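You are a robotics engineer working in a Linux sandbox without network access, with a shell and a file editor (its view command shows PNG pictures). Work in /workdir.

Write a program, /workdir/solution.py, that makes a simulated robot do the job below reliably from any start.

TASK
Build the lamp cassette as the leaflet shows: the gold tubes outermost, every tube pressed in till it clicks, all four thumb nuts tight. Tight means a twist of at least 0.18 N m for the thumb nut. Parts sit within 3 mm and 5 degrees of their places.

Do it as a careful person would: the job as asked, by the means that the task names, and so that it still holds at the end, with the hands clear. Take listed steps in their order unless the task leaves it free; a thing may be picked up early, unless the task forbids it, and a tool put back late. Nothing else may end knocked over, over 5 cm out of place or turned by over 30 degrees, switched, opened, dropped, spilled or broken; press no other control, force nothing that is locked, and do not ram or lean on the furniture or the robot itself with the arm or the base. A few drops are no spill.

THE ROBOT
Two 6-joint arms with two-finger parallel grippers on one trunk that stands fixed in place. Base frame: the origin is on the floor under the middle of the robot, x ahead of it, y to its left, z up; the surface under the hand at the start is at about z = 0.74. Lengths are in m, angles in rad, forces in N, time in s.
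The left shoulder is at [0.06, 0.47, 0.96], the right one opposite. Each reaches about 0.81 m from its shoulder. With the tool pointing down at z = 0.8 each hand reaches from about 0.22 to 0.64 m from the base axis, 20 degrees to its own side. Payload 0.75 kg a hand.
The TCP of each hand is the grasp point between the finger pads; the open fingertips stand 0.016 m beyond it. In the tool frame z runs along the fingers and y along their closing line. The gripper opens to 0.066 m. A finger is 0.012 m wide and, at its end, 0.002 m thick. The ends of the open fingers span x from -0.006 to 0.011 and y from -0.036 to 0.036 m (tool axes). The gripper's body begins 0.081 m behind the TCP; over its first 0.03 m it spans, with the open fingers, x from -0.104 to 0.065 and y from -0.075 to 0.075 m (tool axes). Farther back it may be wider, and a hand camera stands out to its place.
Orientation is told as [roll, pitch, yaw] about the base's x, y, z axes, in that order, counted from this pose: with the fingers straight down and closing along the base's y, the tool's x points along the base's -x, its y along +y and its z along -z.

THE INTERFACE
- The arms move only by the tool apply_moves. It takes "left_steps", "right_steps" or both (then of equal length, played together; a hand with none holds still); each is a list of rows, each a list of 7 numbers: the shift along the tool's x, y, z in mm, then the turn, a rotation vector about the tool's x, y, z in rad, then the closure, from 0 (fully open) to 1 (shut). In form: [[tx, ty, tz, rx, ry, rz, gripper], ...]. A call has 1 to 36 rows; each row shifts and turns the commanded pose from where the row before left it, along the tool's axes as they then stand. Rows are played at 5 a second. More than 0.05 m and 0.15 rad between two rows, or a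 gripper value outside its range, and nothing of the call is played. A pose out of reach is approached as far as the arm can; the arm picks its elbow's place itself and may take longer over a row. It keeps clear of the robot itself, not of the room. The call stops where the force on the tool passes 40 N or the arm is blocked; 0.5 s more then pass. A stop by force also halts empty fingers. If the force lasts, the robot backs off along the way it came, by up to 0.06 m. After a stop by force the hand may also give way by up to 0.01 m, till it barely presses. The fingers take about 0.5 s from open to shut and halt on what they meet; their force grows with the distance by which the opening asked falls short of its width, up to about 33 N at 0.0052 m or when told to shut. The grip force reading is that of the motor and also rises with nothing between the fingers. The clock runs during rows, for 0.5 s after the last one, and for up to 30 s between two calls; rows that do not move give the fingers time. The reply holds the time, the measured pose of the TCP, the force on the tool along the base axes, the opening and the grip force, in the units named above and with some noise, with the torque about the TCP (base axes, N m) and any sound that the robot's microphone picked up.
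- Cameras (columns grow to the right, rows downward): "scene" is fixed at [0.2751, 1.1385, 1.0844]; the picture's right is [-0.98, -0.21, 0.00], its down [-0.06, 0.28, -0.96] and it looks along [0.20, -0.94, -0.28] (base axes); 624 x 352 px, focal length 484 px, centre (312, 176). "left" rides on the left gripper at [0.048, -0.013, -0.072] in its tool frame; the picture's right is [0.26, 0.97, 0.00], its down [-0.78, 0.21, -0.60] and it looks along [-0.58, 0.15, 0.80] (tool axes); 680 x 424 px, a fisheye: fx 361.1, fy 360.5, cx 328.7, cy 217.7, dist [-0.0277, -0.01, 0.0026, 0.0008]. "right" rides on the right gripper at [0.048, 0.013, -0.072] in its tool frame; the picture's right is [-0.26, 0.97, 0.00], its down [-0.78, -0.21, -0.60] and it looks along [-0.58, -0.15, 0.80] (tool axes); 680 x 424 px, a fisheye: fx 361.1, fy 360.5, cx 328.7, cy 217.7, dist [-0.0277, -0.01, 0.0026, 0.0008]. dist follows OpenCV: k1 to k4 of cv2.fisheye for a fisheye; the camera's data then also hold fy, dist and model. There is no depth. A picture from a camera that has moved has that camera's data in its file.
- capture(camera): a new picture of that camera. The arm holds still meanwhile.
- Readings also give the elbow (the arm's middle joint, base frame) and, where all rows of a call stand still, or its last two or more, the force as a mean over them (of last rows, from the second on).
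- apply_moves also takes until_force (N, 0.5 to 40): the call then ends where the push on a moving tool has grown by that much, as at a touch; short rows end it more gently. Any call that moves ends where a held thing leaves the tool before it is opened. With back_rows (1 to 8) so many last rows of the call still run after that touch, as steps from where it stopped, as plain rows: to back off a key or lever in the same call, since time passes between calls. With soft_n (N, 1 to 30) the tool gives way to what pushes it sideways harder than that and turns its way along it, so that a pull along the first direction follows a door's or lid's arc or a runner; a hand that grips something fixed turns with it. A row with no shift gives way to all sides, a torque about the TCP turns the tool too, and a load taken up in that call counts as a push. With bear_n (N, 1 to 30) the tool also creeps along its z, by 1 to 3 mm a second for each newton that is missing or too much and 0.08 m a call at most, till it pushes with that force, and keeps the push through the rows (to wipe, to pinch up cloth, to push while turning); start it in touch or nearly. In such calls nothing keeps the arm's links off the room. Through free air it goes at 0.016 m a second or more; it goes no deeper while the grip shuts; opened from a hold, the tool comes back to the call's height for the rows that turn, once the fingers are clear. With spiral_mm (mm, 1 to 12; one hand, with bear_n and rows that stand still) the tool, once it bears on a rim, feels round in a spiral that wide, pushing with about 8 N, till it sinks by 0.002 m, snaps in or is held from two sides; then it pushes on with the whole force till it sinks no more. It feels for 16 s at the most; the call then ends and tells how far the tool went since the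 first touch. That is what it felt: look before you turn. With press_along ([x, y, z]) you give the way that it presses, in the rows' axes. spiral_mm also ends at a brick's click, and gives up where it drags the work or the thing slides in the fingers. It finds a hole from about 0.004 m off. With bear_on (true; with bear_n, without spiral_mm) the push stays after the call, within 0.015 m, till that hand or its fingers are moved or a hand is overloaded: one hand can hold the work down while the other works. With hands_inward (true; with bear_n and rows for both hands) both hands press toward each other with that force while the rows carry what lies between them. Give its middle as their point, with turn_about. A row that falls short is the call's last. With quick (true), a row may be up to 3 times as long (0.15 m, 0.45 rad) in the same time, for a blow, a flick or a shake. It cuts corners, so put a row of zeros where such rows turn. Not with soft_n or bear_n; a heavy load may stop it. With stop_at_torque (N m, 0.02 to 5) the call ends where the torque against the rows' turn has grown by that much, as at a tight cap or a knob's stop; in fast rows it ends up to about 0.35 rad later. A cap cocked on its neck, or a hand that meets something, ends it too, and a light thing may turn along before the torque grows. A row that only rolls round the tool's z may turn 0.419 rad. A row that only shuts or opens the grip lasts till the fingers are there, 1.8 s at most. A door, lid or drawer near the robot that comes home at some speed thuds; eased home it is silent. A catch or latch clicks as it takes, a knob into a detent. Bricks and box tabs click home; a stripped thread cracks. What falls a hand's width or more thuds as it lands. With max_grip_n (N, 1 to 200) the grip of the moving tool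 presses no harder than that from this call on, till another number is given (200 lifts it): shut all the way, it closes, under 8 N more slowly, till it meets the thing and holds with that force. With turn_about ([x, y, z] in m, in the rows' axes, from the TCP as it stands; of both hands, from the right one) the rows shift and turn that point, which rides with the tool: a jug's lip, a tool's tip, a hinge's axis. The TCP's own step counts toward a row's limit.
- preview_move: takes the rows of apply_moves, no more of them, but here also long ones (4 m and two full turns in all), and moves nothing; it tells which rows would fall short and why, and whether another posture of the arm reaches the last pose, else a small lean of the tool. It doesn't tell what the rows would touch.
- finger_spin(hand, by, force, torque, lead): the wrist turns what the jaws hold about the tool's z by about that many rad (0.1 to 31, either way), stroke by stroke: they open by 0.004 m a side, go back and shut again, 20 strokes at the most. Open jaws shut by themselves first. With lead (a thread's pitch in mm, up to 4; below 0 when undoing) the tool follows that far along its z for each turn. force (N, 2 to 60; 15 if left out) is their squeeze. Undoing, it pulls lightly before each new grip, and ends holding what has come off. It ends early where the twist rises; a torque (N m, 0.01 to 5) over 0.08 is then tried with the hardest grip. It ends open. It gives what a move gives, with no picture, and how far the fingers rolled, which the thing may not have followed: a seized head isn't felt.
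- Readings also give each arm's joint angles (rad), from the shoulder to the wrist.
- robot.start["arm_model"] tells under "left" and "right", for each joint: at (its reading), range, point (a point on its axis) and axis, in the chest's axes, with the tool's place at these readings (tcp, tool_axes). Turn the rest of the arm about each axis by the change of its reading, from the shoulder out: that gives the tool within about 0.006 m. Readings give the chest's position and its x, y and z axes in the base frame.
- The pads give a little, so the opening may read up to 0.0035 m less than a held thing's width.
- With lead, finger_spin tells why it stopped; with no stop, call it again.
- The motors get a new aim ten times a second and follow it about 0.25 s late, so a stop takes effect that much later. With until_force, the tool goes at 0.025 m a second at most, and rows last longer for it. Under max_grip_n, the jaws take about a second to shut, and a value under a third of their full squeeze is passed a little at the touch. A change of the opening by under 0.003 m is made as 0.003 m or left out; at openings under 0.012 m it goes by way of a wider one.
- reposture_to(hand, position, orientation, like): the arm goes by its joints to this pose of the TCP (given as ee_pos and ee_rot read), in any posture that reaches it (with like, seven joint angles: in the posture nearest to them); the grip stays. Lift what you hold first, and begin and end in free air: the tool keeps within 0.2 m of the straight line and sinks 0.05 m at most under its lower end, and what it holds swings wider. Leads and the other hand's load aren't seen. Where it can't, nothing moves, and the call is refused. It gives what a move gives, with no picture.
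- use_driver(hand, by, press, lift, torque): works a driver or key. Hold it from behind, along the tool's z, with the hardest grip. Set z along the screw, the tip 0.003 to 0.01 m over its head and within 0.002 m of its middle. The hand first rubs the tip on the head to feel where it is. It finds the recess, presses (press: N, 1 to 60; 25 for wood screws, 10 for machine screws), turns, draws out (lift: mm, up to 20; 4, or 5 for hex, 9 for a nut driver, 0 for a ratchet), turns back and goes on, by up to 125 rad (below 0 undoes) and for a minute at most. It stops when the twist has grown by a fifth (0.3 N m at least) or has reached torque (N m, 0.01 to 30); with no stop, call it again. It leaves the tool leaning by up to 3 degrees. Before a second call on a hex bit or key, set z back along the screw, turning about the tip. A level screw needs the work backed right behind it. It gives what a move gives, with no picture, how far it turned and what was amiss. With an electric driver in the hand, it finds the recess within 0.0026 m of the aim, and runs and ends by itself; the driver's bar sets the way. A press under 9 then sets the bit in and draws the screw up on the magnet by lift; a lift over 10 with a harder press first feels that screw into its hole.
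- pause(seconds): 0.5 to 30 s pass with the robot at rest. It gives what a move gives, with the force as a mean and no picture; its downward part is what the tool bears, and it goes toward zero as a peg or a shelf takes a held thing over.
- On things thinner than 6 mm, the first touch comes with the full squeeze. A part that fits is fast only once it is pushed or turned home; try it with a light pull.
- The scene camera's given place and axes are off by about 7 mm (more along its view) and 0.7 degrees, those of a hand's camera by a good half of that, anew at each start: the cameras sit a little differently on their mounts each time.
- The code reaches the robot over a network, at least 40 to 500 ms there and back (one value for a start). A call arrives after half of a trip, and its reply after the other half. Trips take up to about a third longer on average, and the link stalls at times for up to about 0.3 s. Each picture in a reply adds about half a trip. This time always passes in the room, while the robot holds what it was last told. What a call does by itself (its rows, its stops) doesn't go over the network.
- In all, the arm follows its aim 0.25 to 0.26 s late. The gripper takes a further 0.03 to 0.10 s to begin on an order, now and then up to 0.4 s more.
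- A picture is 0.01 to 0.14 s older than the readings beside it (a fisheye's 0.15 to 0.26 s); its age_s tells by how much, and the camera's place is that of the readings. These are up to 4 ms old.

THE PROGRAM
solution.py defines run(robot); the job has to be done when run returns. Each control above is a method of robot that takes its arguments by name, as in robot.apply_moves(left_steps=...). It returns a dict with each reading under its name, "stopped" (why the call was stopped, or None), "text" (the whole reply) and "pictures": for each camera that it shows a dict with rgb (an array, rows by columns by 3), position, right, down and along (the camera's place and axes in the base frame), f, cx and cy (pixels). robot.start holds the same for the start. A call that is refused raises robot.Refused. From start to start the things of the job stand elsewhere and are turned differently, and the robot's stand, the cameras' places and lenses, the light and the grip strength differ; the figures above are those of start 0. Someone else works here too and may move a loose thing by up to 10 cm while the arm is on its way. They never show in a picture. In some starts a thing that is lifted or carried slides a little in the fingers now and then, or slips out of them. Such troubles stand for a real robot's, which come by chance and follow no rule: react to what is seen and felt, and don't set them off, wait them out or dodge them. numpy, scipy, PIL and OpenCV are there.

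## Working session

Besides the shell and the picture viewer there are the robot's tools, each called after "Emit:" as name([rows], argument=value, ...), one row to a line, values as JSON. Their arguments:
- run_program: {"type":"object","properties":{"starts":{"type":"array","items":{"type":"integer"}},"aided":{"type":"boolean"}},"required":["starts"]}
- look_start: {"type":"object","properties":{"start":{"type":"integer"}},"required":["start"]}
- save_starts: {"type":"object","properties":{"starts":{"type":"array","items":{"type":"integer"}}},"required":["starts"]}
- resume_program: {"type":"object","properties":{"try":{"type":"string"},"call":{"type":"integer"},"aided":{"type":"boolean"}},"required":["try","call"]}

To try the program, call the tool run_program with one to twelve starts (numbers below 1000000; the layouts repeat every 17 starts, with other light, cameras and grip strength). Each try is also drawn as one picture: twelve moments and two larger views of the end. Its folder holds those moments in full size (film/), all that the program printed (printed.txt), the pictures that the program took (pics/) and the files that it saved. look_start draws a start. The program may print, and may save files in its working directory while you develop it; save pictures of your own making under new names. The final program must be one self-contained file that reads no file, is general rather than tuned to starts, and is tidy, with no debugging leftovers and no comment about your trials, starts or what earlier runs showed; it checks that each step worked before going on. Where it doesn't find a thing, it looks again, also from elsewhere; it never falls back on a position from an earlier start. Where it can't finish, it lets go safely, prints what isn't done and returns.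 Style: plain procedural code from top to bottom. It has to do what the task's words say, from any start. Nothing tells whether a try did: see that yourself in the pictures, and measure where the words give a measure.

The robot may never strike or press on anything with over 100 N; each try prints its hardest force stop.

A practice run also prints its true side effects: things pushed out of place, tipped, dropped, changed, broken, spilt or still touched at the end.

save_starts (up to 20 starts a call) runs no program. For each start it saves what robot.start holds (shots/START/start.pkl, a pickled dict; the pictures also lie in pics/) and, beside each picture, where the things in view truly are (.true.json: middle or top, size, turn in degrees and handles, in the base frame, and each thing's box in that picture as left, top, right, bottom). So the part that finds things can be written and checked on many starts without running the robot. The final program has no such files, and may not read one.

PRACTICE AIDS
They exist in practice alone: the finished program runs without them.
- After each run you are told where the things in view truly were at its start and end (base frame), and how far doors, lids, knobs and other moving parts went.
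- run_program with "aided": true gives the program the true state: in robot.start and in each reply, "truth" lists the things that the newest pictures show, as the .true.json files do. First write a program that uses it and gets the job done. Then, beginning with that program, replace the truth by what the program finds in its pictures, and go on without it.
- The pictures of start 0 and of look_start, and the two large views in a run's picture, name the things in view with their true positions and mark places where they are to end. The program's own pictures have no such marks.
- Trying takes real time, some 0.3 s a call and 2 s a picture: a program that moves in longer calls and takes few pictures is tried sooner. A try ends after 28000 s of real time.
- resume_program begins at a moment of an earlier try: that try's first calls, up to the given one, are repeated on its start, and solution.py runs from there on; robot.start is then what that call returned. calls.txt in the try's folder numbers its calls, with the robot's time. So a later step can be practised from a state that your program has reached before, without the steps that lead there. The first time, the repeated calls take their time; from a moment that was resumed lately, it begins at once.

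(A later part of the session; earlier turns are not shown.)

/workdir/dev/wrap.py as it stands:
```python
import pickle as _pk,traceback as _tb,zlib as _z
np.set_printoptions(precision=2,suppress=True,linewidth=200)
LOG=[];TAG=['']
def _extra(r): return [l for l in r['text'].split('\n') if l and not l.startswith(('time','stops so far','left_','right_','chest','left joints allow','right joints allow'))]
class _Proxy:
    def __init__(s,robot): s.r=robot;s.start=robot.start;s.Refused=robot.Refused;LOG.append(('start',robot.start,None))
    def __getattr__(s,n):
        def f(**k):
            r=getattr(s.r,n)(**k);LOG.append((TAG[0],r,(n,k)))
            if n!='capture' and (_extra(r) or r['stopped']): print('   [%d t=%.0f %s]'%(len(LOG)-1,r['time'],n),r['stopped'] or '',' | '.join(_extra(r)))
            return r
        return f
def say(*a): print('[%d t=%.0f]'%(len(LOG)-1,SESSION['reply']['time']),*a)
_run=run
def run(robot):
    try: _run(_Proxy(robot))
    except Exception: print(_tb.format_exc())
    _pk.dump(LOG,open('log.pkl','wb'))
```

```bash
cd /workdir; ls; ls src dev x; cat build.sh; wc -l src/*.py dev/wrap.py x/common.py; cat src/a_base.py src/b_shapes.py src/c_state.py
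```

```text
__pycache__
build.sh
d
dev
lay.py
pics
runs
shots
solution.py
src
start0
v
x
dev:
ba0.py
ba1.py
ba2.py
ba3.py
ba4.py
ba5.py
cam.py
core.py
crop.py
dims.py
em.py
ex.py
f1.py
f2.py
fit.py
g1.py
g2.py
g3.py
g4.py
g5.py
k2.py
kin.py
lib0.py
lib1.py
map.py
mk.py
n1.py
n2.py
n3.py
ov.py
plot.py
rc.py
room.py
s1.py
s2.py
sheet.py
t1.py
t2.py
t3.py
t4.py
tv.py
wrap.py
z1.py

src:
a_base.py
b_shapes.py
c_state.py
d_vision.py
e_search.py
f_motion.py

x:
common.py
cover2.py
cover3.py
cover4.py
guard1.py
noise.py
nut1.py
nut2.py
nut3.py
nut4.py
raw.py
repost.py
servo.py
survey.py
tube1.py
#!/bin/bash
# build.sh [experiment.py]: development build with logging
cd /workdir
if [ -n "$1" ]; then cat src/[a-y]_*.py x/common.py $1 dev/wrap.py > solution.py; else cat src/[a-z]_*.py dev/wrap.py > solution.py; fi
python3 -m py_compile solution.py
   64 src/a_base.py
  128 src/b_shapes.py
  192 src/c_state.py
  216 src/d_vision.py
  106 src/e_search.py
  179 src/f_motion.py
   18 dev/wrap.py
  116 x/common.py
 1019 total
"""Builds the lamp cassette: six tubes, the wire guard, two end covers and four thumb nuts.

The parts are known as small solid models. Their edges are fitted to the hand cameras' pictures, and one
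Kalman filter keeps the poses of the parts together with the errors of both arms and their cameras.
"""
import cv2
import numpy as np
from scipy.spatial.transform import Rotation

MM = 0.001
DEG = np.pi / 180
TABLE = 0.74
HANDS = ("left", "right")
DOWN = np.diag([-1.0, 1.0, -1.0])


# ---------------------------------------------------------------- geometry

def turn(vector):
    return cv2.Rodrigues(np.asarray(vector, float))[0]


def turn_of(matrix):
    return Rotation.from_matrix(matrix[:3, :3]).as_rotvec()


def rot_y(angle):
    return turn([0, angle, 0])


def rot_z(angle):
    return turn([0, 0, angle])


def frame(place=(0, 0, 0), axes=None):
    pose = np.eye(4)
    pose[:3, 3] = place
    if axes is not None:
        pose[:3, :3] = axes
    return pose


def inverse(pose):
    return frame(-pose[:3, :3].T @ pose[:3, 3], pose[:3, :3].T)


def carry(pose, points):
    return np.asarray(points, float) @ pose[:3, :3].T + pose[:3, 3]


def unit(vectors):
    return vectors / (np.linalg.norm(vectors, axis=-1, keepdims=True) + 1e-12)


def heading(pose):
    return np.arctan2(pose[1, 0], pose[0, 0])


def twists(pose):
    """World twists (velocity at the origin, spin) of small shifts and turns along a pose's own axes."""
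    axes = pose[:3, :3]
    return np.block([[axes, np.cross(pose[:3, 3], axes.T).T], [np.zeros((3, 3)), axes]])


# ---------------------------------------------------------------- models of the parts (mm)

COLOURS = dict(table=(86, 108, 123), grey=(84, 85, 87), rail=(140, 134, 122), mirror=(175, 173, 170),
               brass=(122, 92, 40), steel=(186, 187, 189), stud=(135, 132, 130), wood=(110, 84, 54), white=(208, 202, 188),
               ruby=(138, 42, 37), gold=(130, 88, 16), yellow=(185, 140, 27), black=(48, 48, 48),
               hole=(68, 66, 60), bore=(50, 32, 12), finger=(28, 28, 28))
METALS = ("brass", "steel", "stud", "gold")
PITCH = 34.0
TUBE_IN_CRADLE = 20.7
TUBE_IN_CLIPS = 28.2
GUARD_SEAT = 38.9
COVER_SEAT = 46.1
PLATE = 1.5
STUD_X, STUD_Y, STUD_TOP = 110.0, 80.0, 63.5
HOLE_X = 12.1
FINGERTIP = 15.0


def solid(bottom, top, colour, smooth=False):
    """A convex body between two polygons; the edges along a smooth one show only as its outline."""
    bottom, top = np.array(bottom, float) * MM, np.array(top, float) * MM
    corners = np.vstack([bottom, top])
    centre = corners.mean(0)
    count = len(bottom)
    end = np.cross(bottom[1] - bottom[0], bottom[2] - bottom[1])
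    normals = unit(np.vstack([np.cross(np.roll(bottom, -1, 0) - bottom, top - bottom), end, end]))
    anchors = np.vstack([bottom, bottom[0], top[0]])
    normals *= np.sign(((anchors - centre) * normals).sum(1))[:, None]
    edges = []
    for i in range(count):
        j = (i + 1) % count
        edges += [(bottom[i], bottom[j], normals[i], normals[count], False),
                  (top[i], top[j], normals[i], normals[count + 1], False),
                  (bottom[i], top[i], normals[i - 1], normals[i], smooth)]
    return dict(normals=normals, levels=(anchors * normals).sum(1), edges=edges, colour=colour, centre=centre,
                corners=corners, radius=np.linalg.norm(corners - centre, axis=1).max())


def rectangle(x0, x1, y0, y1, z):
    return [(x0, y0, z), (x1, y0, z), (x1, y1, z), (x0, y1, z)]


def box(x0, x1, y0, y1, z0, z1, colour):
    return solid(rectangle(x0, x1, y0, y1, z0), rectangle(x0, x1, y0, y1, z1), colour)


def rod(start, end, radius, colour, sides=16):
    across = np.linalg.svd([np.subtract(end, start)])[2][1:]
    angles = np.arange(sides) * 2 * np.pi / sides
    ring = np.c_[np.cos(angles), np.sin(angles)] @ across * radius * (1 + 3.3 / sides ** 2)
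    return solid(ring + start, ring + end, colour, smooth=True)


def shape(solids):
    """Solids with points along their edges: place, way, the two faces, smooth, solid's number, length."""
    rows = []
    for number, body in enumerate(solids):
        for start, end, face_a, face_b, smooth in body["edges"]:
            length = np.linalg.norm(end - start)
            count = int(np.ceil(length / (1.5 * MM)))
            rest = np.r_[(end - start) / length, face_a, face_b, smooth, number, length / count]
            rows.append(np.c_[start + np.outer((np.arange(count) + 0.5) / count, end - start), np.tile(rest, (count, 1))])
    rows = np.vstack(rows)
    return dict(solids=solids, point=rows[:, :3], way=rows[:, 3:6], faces=(rows[:, 6:9], rows[:, 9:12]),
                smooth=rows[:, 12] > 0, number=rows[:, 13].astype(int), length=rows[:, 14],
                lot=np.arange(len(rows)) * 0.618034 % 1, centres=np.array([b["centre"] for b in solids]),
                radii=np.array([b["radius"] for b in solids]), low=rows[:, :3].min(0), high=rows[:, :3].max(0))


def housing_shape():
    solids = [box(-97, 97, -109, 109, 0, 7, "mirror")]
    for a in (-1, 1):
        solids += [box(a * 97, a * 125, -117.2, 117.2, 0, COVER_SEAT, "grey"),
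                   box(-97, 97, a * 109, a * 117.2, 0, GUARD_SEAT, "grey"),
                   box(-68, 68, a * 114, a * 117.2, GUARD_SEAT, 47.2, "grey"),
                   box(a * 74, a * 97, -109, 109, 7, 19.8, "rail")]
        for b in (-1, 1):
            solids.append(box(a * 79.5, a * 97, b * 109, b * 117.2, GUARD_SEAT, 44.3, "grey"))
            for y in (np.arange(6) - 2.5) * PITCH:
                solids.append(box(a * 78.9, a * 91.4, y + b * 8.8, y + b * 11.4, 19.8, 31, "brass"))
    return shape(solids)


def stud_shape():
    return shape([rod((0, 0, COVER_SEAT - STUD_TOP), (0, 0, 0), 2.4, "stud")])


def cradle_shape():
    solids = [box(-96.5, 96.5, -104, 104, 0, 8, "wood")]
    for a in (-1, 1):
        for y in (np.arange(7) - 3) * PITCH:
            solids.append(box(a * 75, a * 92.2, max(y - 8.9, -104), min(y + 8.9, 104), 8, 19.2, "wood"))
    return shape(solids)


def tube_shape(colour):
    caps = [rod((a * 73, 0, 0), (a * 95, 0, 0), 7.9, "white") for a in (-1, 1)]
    return shape([rod((-73, 0, 0), (73, 0, 0), 5.7, colour)] + caps)


def guard_shape():
    solids = [box(-68.4, 68.4, -5.7, 5.7, 2.5, 3, "steel"), box(-19.3, 19.3, -5.5, 5.5, 3, 25, "black")]
    for a in (-1, 1):
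        solids += [box(a * 68.4, a * 78.1, -112, 112, 2.5, 3, "steel"),
                   box(-68.4, 68.4, a * 104.3, a * 112, 2.5, 3, "steel")]
    for x in (np.arange(7) - 3) * 17.0:
        solids.append(rod((x, -104.3, 2), (x, 104.3, 2), 1.0, "steel", 8))
    return shape(solids)


def cover_shape():
    holes = [rod((HOLE_X, a * STUD_Y, PLATE - 0.1), (HOLE_X, a * STUD_Y, PLATE + 0.05), 2.9, "hole") for a in (-1, 1)]
    return shape([box(-27.1, 27.1, -111.7, 111.7, 0, PLATE, "yellow"), box(0, 16, -26, 26, PLATE, 20, "yellow")] + holes)


def nut_shape():
    return shape([rod((0, 0, 7.5), (0, 0, 18), 12.6, "black", 24), rod((0, 0, 0), (0, 0, 7.5), 7, "brass"),
                  rod((0, 0, 17.9), (0, 0, 18.05), 4.5, "brass"), rod((0, 0, 17.9), (0, 0, 18.1), 3.1, "bore")])


def finger_shape(side):
    """A finger with its pad at y = 0: the tapering end, and a hull round the rest."""
    sections = [(-4.4, 5.6, 0, 1.1, FINGERTIP), (-14.1, 12.3, 2.8, 13.9, -15), (-23, 18.5, 5.3, 25.5, -42),
                (-30, 27, 6.2, 34, -52), (-30, 27, 8.8, 36, -80)]
    rings = [rectangle(x0, x1, side * y0, side * y1, z) for x0, x1, y0, y1, z in sections]
    return shape([solid(lower, upper, "finger") for lower, upper in zip(rings, rings[1:])])


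# ---------------------------------------------------------------- the arms and the filter

ARMS = {}
THINGS = []
FILTER = {}
JOINTS = [0, 1, 3, 4, 5, 6]


def new_states(sigmas):
    """Adds unknowns to the filter and returns their indices."""
    first = len(FILTER["x"])
    FILTER["x"] = np.r_[FILTER["x"], np.zeros(len(sigmas))]
    FILTER["P"] = np.pad(FILTER["P"], (0, len(sigmas)))
    slot = np.arange(first, first + len(sigmas))
    FILTER["P"][slot, slot] = np.square(sigmas)
    return slot


def set_up_arm(start, hand):
    model, picture = start["arm_model"][hand], start["pictures"][hand]
    points, axes = np.array(model["point"]), np.array(model["axis"])
    mirror = np.sign(axes[0][2])
    signs = np.array([mirror, 1, 1, mirror, 1, mirror])
    upper = points[3] - points[1]
    tool = read_pose(start, hand)
    arm = dict(name=hand, signs=signs, limits=np.sort(np.array(model["range"])[JOINTS] * signs[:, None], axis=1),
               shoulder=points[1] + start["chest position"], upper=np.linalg.norm(upper),
               fore=np.linalg.norm(points[5] - points[3]), hand=np.linalg.norm(model["tcp"] - points[5]),
               kink=np.arctan2(upper @ np.cross(axes[1], [0, 0, 1]), upper[2]) - model["at"][1],
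               mount=inverse(tool) @ camera_frame(picture), width=start[hand + "_grip_width"], grip=0.0, load=None,
               offset=new_states(np.array([2.5, 2, 2, 3.5, 3.5, 3.5]) * DEG), drift=new_states(DRIFT),
               sag=new_states([0.02] * 3), stand=new_states([3 * MM, 3 * MM, 2 * MM]),
               seat=new_states([2.5 * MM, 2.5 * MM, 3.5 * MM] + [0.4 * DEG] * 3), lens=new_states([5, 0.5, 4, 4, 0.008]))
    arm["q"] = arm["seen from"] = joints_for(arm, tool)
    arm.update(lags=np.zeros((2, 6)), arrival=np.zeros(6))
    arm["aim"] = arm["q"]
    arm["fingers"] = [dict(name="finger", shape=finger_shape(side), side=side, parent=arm) for side in (-1, 1)]
    ARMS[hand] = arm


DRIFT = np.array([0.1, 0.1, 0.15, 0.25, 0.25, 0.25]) * DEG


def read_pose(reply, hand):
    return frame(reply[hand + "_ee_pos"], Rotation.from_euler("xyz", reply[hand + "_ee_rot"]).as_matrix() @ DOWN)


def camera_frame(picture):
    axes = np.array([picture["right"], picture["down"], picture["along"]]).T
    return frame(picture["position"], Rotation.from_matrix(axes).as_matrix())


def linkage(arm, q):
    """The tool's pose for these joint angles, with a point on each joint's axis and that axis."""
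    waist = rot_z(q[0])
    fore = waist @ rot_y(q[1] + q[2])
    rolled = fore @ rot_z(q[3])
    axes = rolled @ rot_y(q[4]) @ rot_z(q[5])
    elbow = arm["shoulder"] + arm["upper"] * (waist @ rot_y(q[1] + arm["kink"]))[:, 2]
    wrist = elbow + arm["fore"] * fore[:, 2]
    return (frame(wrist + arm["hand"] * axes[:, 2], axes),
            np.array([arm["shoulder"], arm["shoulder"], elbow, wrist, wrist, wrist]),
            np.array([waist[:, 2], waist[:, 1], waist[:, 1], fore[:, 2], rolled[:, 1], axes[:, 2]]))


def wrist_of(arm, tool):
    return tool[:3, 3] - arm["hand"] * tool[:3, 2] - arm["shoulder"]


def joints_for(arm, tool):
    wrist, a, b = wrist_of(arm, tool), arm["upper"], arm["fore"]
    span = min(np.linalg.norm(wrist), a + b - 1e-9)
    waist, slope = np.arctan2(wrist[1], wrist[0]), np.arctan2(np.hypot(*wrist[:2]), wrist[2])
    above = np.arccos((a * a + span * span - b * b) / (2 * a * span))
    below = np.arccos((b * b + span * span - a * a) / (2 * b * span))
    rest = (rot_z(waist) @ rot_y(slope + below)).T @ tool[:3, :3]
    return np.array([waist, slope - above - arm["kink"], above + below + arm["kink"], np.arctan2(rest[1, 2], rest[0, 2]),
                     np.arccos(np.clip(rest[2, 2], -1, 1)), np.arctan2(rest[2, 1], -rest[2, 0])])


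def joint_errors(arm, q):
    """How the true joint angles differ from their readings: a matrix over the filter's state."""
    tool, points, axes = linkage(arm, q)
    errors = np.zeros((6, len(FILTER["x"])))
    errors[range(6), arm["offset"]] = errors[range(6), arm["drift"]] = 1
    errors[[1, 2, 4], arm["sag"]] = np.cross(axes, tool[:3, 3] - points)[[1, 2, 4], 2]
    return errors


def fade_drift(arm):
    """The passing part of the arm's error is forgotten as the joints leave the posture of the last picture."""
    travel = np.abs(arm["q"] - arm["seen from"])
    keep = np.exp(-(travel + 0.3 * travel.max()) / 0.5)
    slot, P = arm["drift"], FILTER["P"]
    FILTER["x"][slot] *= keep
    P[slot] *= keep[:, None]
    P[:, slot] *= keep
    P[slot, slot] += DRIFT ** 2 * (1 - keep ** 2) + np.minimum(travel, 0.0006) ** 2
    arm["seen from"] = arm["q"]


def nudged(pose, slopes, slot):
    change = FILTER["x"][slot]
    pose = pose @ frame(change[:3], turn(change[3:]))
    slopes[:, slot] += twists(pose)
    return pose, slopes


def pose_and_slopes(thing):
    """The true pose of a thing or of an arm's tool, and its twist for each unknown of the filter."""
    x = FILTER["x"]
    if thing is None:
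        return np.eye(4), np.zeros((6, len(x)))
    if "shoulder" in thing:
        errors = joint_errors(thing, thing["q"])
        tool, points, axes = linkage(thing, thing["q"] + errors @ x)
        slopes = np.vstack([np.cross(points, axes).T, axes.T]) @ errors
        slopes[range(3), thing["stand"]] = 1
        return frame(x[thing["stand"]]) @ tool, slopes
    pose, slopes = pose_and_slopes(thing["parent"])
    if "side" in thing:
        return pose @ frame([0, thing["side"] * thing["parent"]["width"] / 2, 0]), slopes
    return nudged(pose @ thing["base"], slopes, thing["slot"])


def pose_of(thing):
    return pose_and_slopes(thing)[0]


def camera_and_slopes(arm):
    pose, slopes = pose_and_slopes(arm)
    return nudged(pose @ arm["mount"], slopes, arm["seat"])


def new_thing(name, model, level=0.0, period=np.pi):
    """A part; level is the height in mm of what shows of it from above, period the turn after which it looks the same."""
    thing = dict(name=name, shape=model, level=level * MM, period=period, parent=None, base=None, slot=new_states([0.0] * 6))
    THINGS.append(thing)
    return thing


def named(*names):
    return [thing for thing in THINGS if thing["name"] in names]


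def family(thing):
    return [thing] + [other for other in THINGS if other["parent"] is thing]


def seen_from(holder, thing):
    return inverse(pose_of(holder)) @ pose_of(thing)


def put(thing, parent, base, shift=(0, 0, 0), tilt=(0, 0, 0)):
    """Tells the filter anew where a thing is on its parent, and by how many mm and degrees that may be off."""
    slot = thing["slot"]
    thing.update(parent=parent, base=base)
    FILTER["x"][slot] = FILTER["P"][slot] = FILTER["P"][:, slot] = 0
    loosen(thing, shift, tilt)


def loosen(thing, shift, tilt):
    FILTER["P"][thing["slot"], thing["slot"]] += np.r_[np.multiply(shift, MM), np.multiply(tilt, DEG)] ** 2


def constrain(slopes, gaps, sigmas):
    """A Kalman update: quantities with these slopes are larger by the gaps than the filter has them."""
    P = FILTER["P"]
    gain = np.linalg.solve(slopes @ P @ slopes.T + np.diag(np.square(sigmas)), slopes @ P).T
    FILTER["x"] = FILTER["x"] + gain @ gaps
    P = P - gain @ slopes @ P
    FILTER["P"] = (P + P.T) / 2


def point_slopes(slopes, point):
    return slopes[:3] + np.cross(slopes[3:].T, point).T


def remember():
    return FILTER["x"].copy(), FILTER["P"].copy(), [(thing["parent"], thing["base"]) for thing in THINGS]


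def recall(memory):
    FILTER.update(x=memory[0].copy(), P=memory[1].copy())
    for thing, (parent, base) in zip(THINGS, memory[2]):
        thing.update(parent=parent, base=base)


def is_known(thing):
    return thing is None or "slot" not in thing or (thing["base"] is not None and is_known(thing["parent"]))
```

```bash
cd /workdir; cat src/d_vision.py src/e_search.py
```

```text
# ---------------------------------------------------------------- pictures

TONES = np.array([[0.2, 0.2, 0.2], [0.7, -0.7, 0], [0.4, 0.4, -0.8]], np.float32)
RANDOM = np.random.default_rng(0)


def tones(rgb):
    """Log brightness and two log colour ratios: steps in these don't depend on exposure or colour cast."""
    return np.log(np.asarray(rgb, np.float32) + 10) @ TONES.T


def make_view(arm, picture):
    arm["q"] = joints_for(arm, camera_frame(picture) @ inverse(arm["mount"]))
    fade_drift(arm)
    rgb = cv2.GaussianBlur(picture["rgb"].astype(np.float32), (0, 0), 0.8)
    return dict(arm=arm, q=arm["q"], rgb=rgb, size=np.array(rgb.shape[1::-1]), dist=np.array(picture["dist"]),
                focal=np.array([picture["f"], picture["fy"]]), centre=np.array([picture["cx"], picture["cy"]]))


def lens_of(view):
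    zoom, stretch, dx, dy, bend = FILTER["x"][view["arm"]["lens"]]
    return view["focal"] + [zoom, zoom + stretch], view["centre"] + [dx, dy], view["dist"] + [bend, 0, 0, 0]


def bulge(angle, k):
    square = angle * angle
    return 1 + square * (k[0] + square * (k[1] + square * (k[2] + square * k[3])))


def pixels_of(view, points):
    """Pixels of points that are given in the camera's frame."""
    focal, centre, k = lens_of(view)
    off_axis = np.hypot(points[..., 0], points[..., 1]) + 1e-12
    angle = np.minimum(np.arctan2(off_axis, points[..., 2]), 1.5)
    return points[..., :2] * (angle * bulge(angle, k) / off_axis)[..., None] * focal + centre


def rays_of(view, pixels):
    focal, centre, k = lens_of(view)
    flat = (pixels - centre) / focal
    angle = radius = np.linalg.norm(flat, axis=-1)
    for _ in range(4):
        angle = radius / bulge(angle, k)
    return np.concatenate([unit(flat) * np.sin(angle)[..., None], np.cos(angle)[..., None]], -1)


def in_picture(view, pixels, margin=3):
    inside = ((pixels > margin) & (pixels < view["size"] - 1 - margin)).all(-1)
    return inside & (np.linalg.norm(pixels - view["centre"], axis=-1) < 355)


def sample(image, pixels):
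    pixels = pixels.astype(np.float32)
    return cv2.remap(image, pixels[..., 0], pixels[..., 1], cv2.INTER_LINEAR, borderMode=cv2.BORDER_REPLICATE)


def cast(eye, rays, things):
    """For each ray what it meets first: distance, expected colour and the solid's id (0 for the table)."""
    depth = np.where(rays[:, 2] < -1e-3, (TABLE - eye[2]) / np.minimum(rays[:, 2], -1e-3), 9.0) + 0.2 * MM
    colour = np.tile(np.float32(COLOURS["table"]), (len(rays), 1))
    owner = np.zeros(len(rays), np.int64)
    for thing in things:
        pose, model = pose_of(thing), thing["shape"]
        origin, ways = carry(inverse(pose), eye), rays @ pose[:3, :3]
        offsets = model["centres"] - origin
        room = (offsets ** 2).sum(1) - model["radii"] ** 2
        near = offsets @ ways.T > np.where(room > 0, np.sqrt(np.abs(room)), -9)[:, None]
        for body, chosen in zip(model["solids"], near):
            chosen = np.flatnonzero(chosen)
            if len(chosen) == 0:
                continue
            slope = body["normals"] @ ways[chosen].T + 1e-12
            reach = (body["levels"] - body["normals"] @ origin)[:, None] / slope
            entry = np.where(slope < 0, reach, -9)
            first = entry.max(0)
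            hit = (first < np.where(slope > 0, reach, 9).min(0)) & (first > 0) & (first < depth[chosen])
            upward = (body["normals"] @ pose[2, :3])[entry[:, hit].argmax(0)]
            chosen = chosen[hit]
            depth[chosen], owner[chosen] = first[hit], id(thing)
            paint = np.array(COLOURS[body["colour"]])
            shade = 1 if body["colour"] in METALS else 0.7 * np.sqrt(paint / paint.max())
            colour[chosen] = paint * shade ** (1 - np.abs(upward))[:, None]
    return depth, colour, owner


def scenery(view):
    return [thing for thing in THINGS if is_known(thing)] + view["arm"]["fingers"]


def expected_edges(view, things, spacing):
    """Points on the things' visible edges: pixel, normal, colour step across, and slopes of the pixel along
    the normal for a twist of the things and for the lens."""
    camera = camera_and_slopes(view["arm"])[0]
    eye, to_camera = camera[:3, 3], inverse(camera)
    found = []
    for thing in things:
        pose, model = pose_of(thing), thing["shape"]
        sight = carry(inverse(pose), eye) - model["point"]
        front = [(sight * face).sum(1) > 0 for face in model["faces"]]
        seen = np.linalg.norm(np.cross(sight, model["way"]), axis=1) / (sight ** 2).sum(1) * view["focal"][0]
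        keep = np.where(model["smooth"], front[0] ^ front[1], front[0] | front[1])
        keep &= (model["lot"] < seen * model["length"] / spacing) & (seen * np.linalg.norm(sight, axis=1) > 100)
        if "side" in thing:
            keep &= model["point"][:, 2] > -12 * MM
        found.append(np.c_[carry(pose, model["point"][keep]), model["way"][keep] @ pose[:3, :3].T])
    points, ways = np.hsplit(np.vstack(found), 2)
    pixels = pixels_of(view, carry(to_camera, points))
    keep = in_picture(view, pixels)
    points, ways, pixels = points[keep], ways[keep], pixels[keep]
    normals = unit(pixels_of(view, carry(to_camera, points + 1e-5 * ways)) - pixels)[:, ::-1] * [-1, 1]
    sides = np.stack([pixels + 0.9 * normals, pixels - 0.9 * normals])
    depth, colour, owner = cast(eye, rays_of(view, sides).reshape(-1, 3) @ camera[:3, :3].T, scenery(view))
    distance = np.linalg.norm(points - eye, axis=1)
    behind = depth.reshape(2, -1) / distance - 1
    own = np.isin(owner, [id(thing) for thing in things]).reshape(2, -1)
    step = np.subtract(*tones(colour).reshape(2, -1, 3))
    keep = (own & (np.abs(behind) < 0.02)).any(0) & (behind > -0.03).all(0) & (np.linalg.norm(step, axis=1) > 0.06)
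    if "side" not in things[0]:
        keep &= ~sample(finger_mask(view), pixels[None])[0].astype(bool) if len(pixels) else keep
    points, pixels, normals, step = points[keep], pixels[keep], normals[keep], step[keep]
    slope = np.stack([((pixels_of(view, carry(to_camera, points + 1e-6 * axis)) - pixels) * normals).sum(1) / 1e-6
                      for axis in np.eye(3)], 1)
    flat = (pixels - view["centre"]) / view["focal"]
    outward = (flat * normals).sum(1)
    lens = np.c_[outward, flat[:, 1] * normals[:, 1], normals, outward * (flat ** 2).sum(1) * view["focal"][0]]
    return pixels, normals, step, np.c_[slope, np.cross(points, slope), lens]


def finger_mask(view):
    """Where the hand's own fingers cover the picture, with a margin."""
    if "fingers" not in view:
        to_camera = inverse(camera_and_slopes(view["arm"])[0])
        mask = np.zeros(view["size"][::-1], np.uint8)
        for finger in view["arm"]["fingers"]:
            model = finger["shape"]
            pixels = pixels_of(view, carry(to_camera @ pose_of(finger), model["point"])).astype(np.int32)
            for number in range(len(model["solids"])):
                cv2.fillConvexPoly(mask, cv2.convexHull(pixels[model["number"] == number]), 1)
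        view["fingers"] = cv2.dilate(mask, np.ones((9, 9), np.uint8))
    return view["fingers"]


def edge_candidates(view, pixels, normals, step, reach):
    """The places along each normal where the picture has such a colour step, and how well (0 to 1)."""
    along = np.arange(-reach - 2, reach + 2.1)
    line = pixels[:, None] + along[None, :, None] * normals[:, None]
    across = normals[:, None, ::-1] * [-1.5, 1.5]
    profile = (sample(view["rgb"], line) + sample(view["rgb"], line + across) + sample(view["rgb"], line - across)) / 3
    level = cv2.GaussianBlur(profile, (13, 1), 4, borderType=cv2.BORDER_REPLICATE)[:, 1:-1] + 10
    change = ((profile[:, 2:] - profile[:, :-2]) / level) @ TONES.T
    size = np.linalg.norm(step, axis=1, keepdims=True)
    match = (change * (step / size)[:, None]).sum(2)
    astray = np.linalg.norm((change - match[..., None] * (step / size)[:, None]) * [0.4, 1, 1], axis=2)
    before, middle, after = match[:, :-2], match[:, 1:-1], match[:, 2:]
    score = np.clip((middle - 0.6 * astray[:, 1:-1] - 0.015) / np.minimum(0.25 * size, 0.15), 0, 1)
    score *= (middle >= before) & (middle > after)
    place = along[2:-2] + np.clip(0.5 * (after - before) / np.maximum(2 * middle - before - after, 1e-6), -0.5, 0.5)
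    best = np.argsort(-score - 0.1 * score * middle, axis=1)[:, :2 + int(reach) // 6]
    return np.take_along_axis(place, best, 1).astype(np.float32), np.take_along_axis(score, best, 1).astype(np.float32)


def agreement(place, score, shifts, sigma):
    return score * np.exp(-0.5 * ((place - shifts[..., None]) / sigma) ** 2)


def best_guess(place, score, worth, slopes, spread, sigma):
    """Searches the likely changes of pose and lens for the one under which most edges agree."""
    values, vectors = np.linalg.eigh(spread)
    root = vectors * np.sqrt(np.maximum(values, 0))
    effect = (slopes @ root).astype(np.float32)
    best = np.zeros((1, len(root)))
    for scale in (1.0, 1.0, 0.6, 0.4, 0.25, 0.15):
        tries = np.vstack([best, best[RANDOM.integers(len(best), size=250)] + scale * RANDOM.normal(size=(250, len(root)))])
        merit = agreement(place, score, tries.astype(np.float32) @ effect.T, max(1.5, 0.4 * scale * sigma)).max(2) @ worth
        best = tries[np.argsort(0.001 * (tries ** 2).sum(1) - merit / worth.sum())[:5]]
    return root @ best[0]


def fit(view, things, spacing=4):
    """Moves the filter so that the things, as one body, meet their edges in the picture.
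    Returns the share of the expected edges that were found, or None where too little is in view."""
    arm, start, P = view["arm"], FILTER["x"].copy(), FILTER["P"]
    for stage in range(5):
        pixels, normals, step, slopes = expected_edges(view, things, spacing)
        if len(pixels) < 20:
            FILTER["x"] = start
            return None
        link = np.vstack([pose_and_slopes(things[0])[1] - camera_and_slopes(arm)[1], np.eye(len(start))[arm["lens"]]])
        spread = link @ P @ link.T
        worth = np.minimum(np.linalg.norm(step, axis=1) / 0.4, 1)
        if stage == 0:
            sigma = float(np.clip(np.sqrt(((slopes @ spread) * slopes).sum(1).mean()), 1.5, 18))
        place, score = edge_candidates(view, pixels, normals, step, np.ceil(2.5 * sigma + 1))
        change, done = np.zeros(11), link @ (FILTER["x"] - start)
        if stage == 0 and sigma > 2.5:
            few = slice(None, None, 1 + len(place) // 300)
            change = best_guess(place[few], score[few], worth[few], slopes[few], spread, sigma)
        for width in np.geomspace(max(0.35 * sigma, 1.2), max(0.15 * sigma, 0.8), 6):
            votes = agreement(place, score, slopes @ change, width)
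            chosen = np.take_along_axis(place, votes.argmax(1)[:, None], 1)[:, 0]
            weight = worth * votes.max(1) / (votes.max(1) + 0.2)
            weight /= (3 + weight.sum() / 60) * max(width, 0.8) ** 2 * 0.6
            firmness = slopes.T @ (weight[:, None] * slopes)
            gain = np.linalg.inv(np.eye(11) + firmness @ spread)
            pull = gain @ (slopes.T @ (weight * chosen) + firmness @ done)
            change = spread @ pull - done
        FILTER["x"] = start + P @ link.T @ pull
        if sigma <= 2 and stage > 0 and np.abs(slopes @ change).max() < 1:
            break
        sigma = max(1.5, 0.4 * sigma)
    P = P - P @ link.T @ gain @ firmness @ link @ P
    FILTER["P"] = (P + P.T) / 2
    view["last"] = dict(pixels=pixels + (slopes @ change)[:, None] * normals, votes=agreement(place, score, slopes @ change, 1.5).max(1), surprise=np.sqrt(abs(pull @ spread @ pull)))
    return float(np.minimum(2 * agreement(place, score, slopes @ change, 1.5).max(1), 1) @ worth / worth.sum())


# ---------------------------------------------------------------- finding the parts

BENCH = np.array([[0.1, -0.8], [0.8, 1.0]])
MAP_CELL = 5 * MM


def bench_grid(cell, level=0.0):
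    x, y = np.meshgrid(*[np.arange(low, high, cell) for low, high in BENCH.T], indexing="ij")
    return np.stack([x, y, np.full_like(x, TABLE + level)], -1)


def likeness(shades, colour):
    """How well tones agree with one of the known colours, from 0 to 1."""
    wanted = tones(COLOURS[colour])
    chroma = 0.05 + 0.2 * np.linalg.norm(wanted[1:])
    spread = np.float32([0.3 if colour in METALS + ("mirror",) else 0.17, chroma, chroma])
    return np.exp(-0.5 * (((shades - wanted) / spread) ** 2).sum(-1))


def top_view(view, grid):
    """The picture's tones laid onto a level grid, balanced so that the table has its own; and the cells it shows."""
    pixels = pixels_of(view, carry(inverse(camera_and_slopes(view["arm"])[0]), grid))
    shown = in_picture(view, pixels) & (sample(finger_mask(view), pixels) == 0)
    shades = tones(sample(view["rgb"], pixels))
    for power in (0.3, 1, 1):
        weight = likeness(shades[shown], "table") ** power
        shades -= weight @ (shades[shown] - tones(COLOURS["table"])) / (weight.sum() + 1e-6)
    return shades, shown


def bare_table(view):
    shades, shown = top_view(view, bench_grid(MAP_CELL))
    return shown & (likeness(shades, "table") > 0.3)


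def portrait(thing, half, cell):
    """Where each colour shows when a thing and what it holds are seen from above, with a rim of table round them."""
    size, names = 2 * half + 1, list(COLOURS)
    canvas = np.full((4 * size, 4 * size), len(names), np.uint8)
    bodies = [(carry(np.eye(4) if part is thing else part["base"], body["corners"]), body["colour"])
              for part in family(thing) for body in part["shape"]["solids"]]
    for corners, colour in sorted(bodies, key=lambda body: body[0][:, 2].max()):
        cv2.fillConvexPoly(canvas, cv2.convexHull(np.int32(corners[:, 1::-1] * 4 / cell + 2 * size)), names.index(colour))
    outside = canvas == len(names)
    distance = cv2.distanceTransform(outside.astype(np.uint8), cv2.DIST_L2, 3)
    canvas[(distance > 3) & (distance < 16)] = names.index("table")
    return {names[k]: cv2.resize(np.float32(canvas == k), (size, size), interpolation=cv2.INTER_AREA)
            for k in np.unique(canvas) if k < len(names)}


def sightings(view, thing):
    """The poses on the table in which the thing is most like the picture, the best first."""
    radius = np.linalg.norm(thing["shape"]["high"][:2])
    cell = np.clip(radius / 33, 2 * MM, 5 * MM)
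    half = int(radius / cell) + 4
    grid = bench_grid(cell, thing["level"])
    shades, shown = top_view(view, grid)
    left, top, width, height = cv2.boundingRect(shown.astype(np.uint8))
    if width == 0:
        return []
    window = np.s_[top:top + height, left:left + width]
    yaws = np.arange(0, thing["period"] + 0.01, 5 * DEG)
    scores, total = np.zeros((len(yaws), height, width)), 0
    for colour, area in portrait(thing, half, cell).items():
        found = np.pad(likeness(shades[window], colour) * shown[window], half)
        weight = np.sqrt(area.sum())
        total += weight
        for score, yaw in zip(scores, yaws):
            turned = cv2.warpAffine(area, cv2.getRotationMatrix2D((half, half), yaw / DEG, 1), area.shape)
            score += weight * np.log(0.02 + cv2.matchTemplate(found, turned / turned.sum(), cv2.TM_CCORR))
    scores, poses = np.exp(scores / total), []
    while len(poses) < 8 and scores.max() > 0.27:
        k, i, j = np.unravel_index(scores.argmax(), scores.shape)
        poses.append((scores.max(),frame(grid[window][i, j] - [0, 0, thing["level"]], rot_z(yaws[k]))))
        alike = np.cos((yaws - yaws[k]) * 2 * np.pi / (thing["period"] or 1)) > 0
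        scores[alike, max(i - half // 2, 0):i + half // 2 + 1, max(j - half // 2, 0):j + half // 2 + 1] = 0
    return poses


def share_shown(view, thing, pose):
    points = carry(inverse(camera_and_slopes(view["arm"])[0]) @ pose, thing["shape"]["point"][::3])
    pixels = pixels_of(view, points)
    return (in_picture(view, pixels) & (sample(finger_mask(view), pixels[None])[0] == 0)).mean()


def lay(thing, pose, shift=7, twist=4):
    """The thing lies flat on the table in about this pose."""
    put(thing, None, pose, (shift, shift, 0.2), (0.05, 0.05, twist if thing["period"] else 0))


def adopt(view, thing, pose):
    """Takes a sighting in: as news about the arm where the filter's doubts explain it, else as a new place."""
    if is_known(thing) and thing["parent"] is None:
        known, slopes = pose_and_slopes(thing)
        slopes = slopes - camera_and_slopes(view["arm"])[1]
        slopes = np.vstack([point_slopes(slopes, known[:3, 3])[:2], slopes[5]])
        period = thing["period"] or 1e-9
        gaps = np.r_[(pose - known)[:2, 3], (heading(pose) - heading(known) + period / 2) % period - period / 2]
        spread = slopes @ FILTER["P"] @ slopes.T
        if spread[0, 0] + spread[1, 1] > (10 * MM) ** 2 and gaps @ np.linalg.solve(spread + np.diag(SIGHTING ** 2), gaps) < 12:
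            return constrain(slopes, gaps, SIGHTING)
        pose = frame(pose[:3, 3], rot_z(heading(known) + gaps[2]))
    lay(thing, pose)


SIGHTING = np.array([7 * MM, 7 * MM, 4 * DEG])
```

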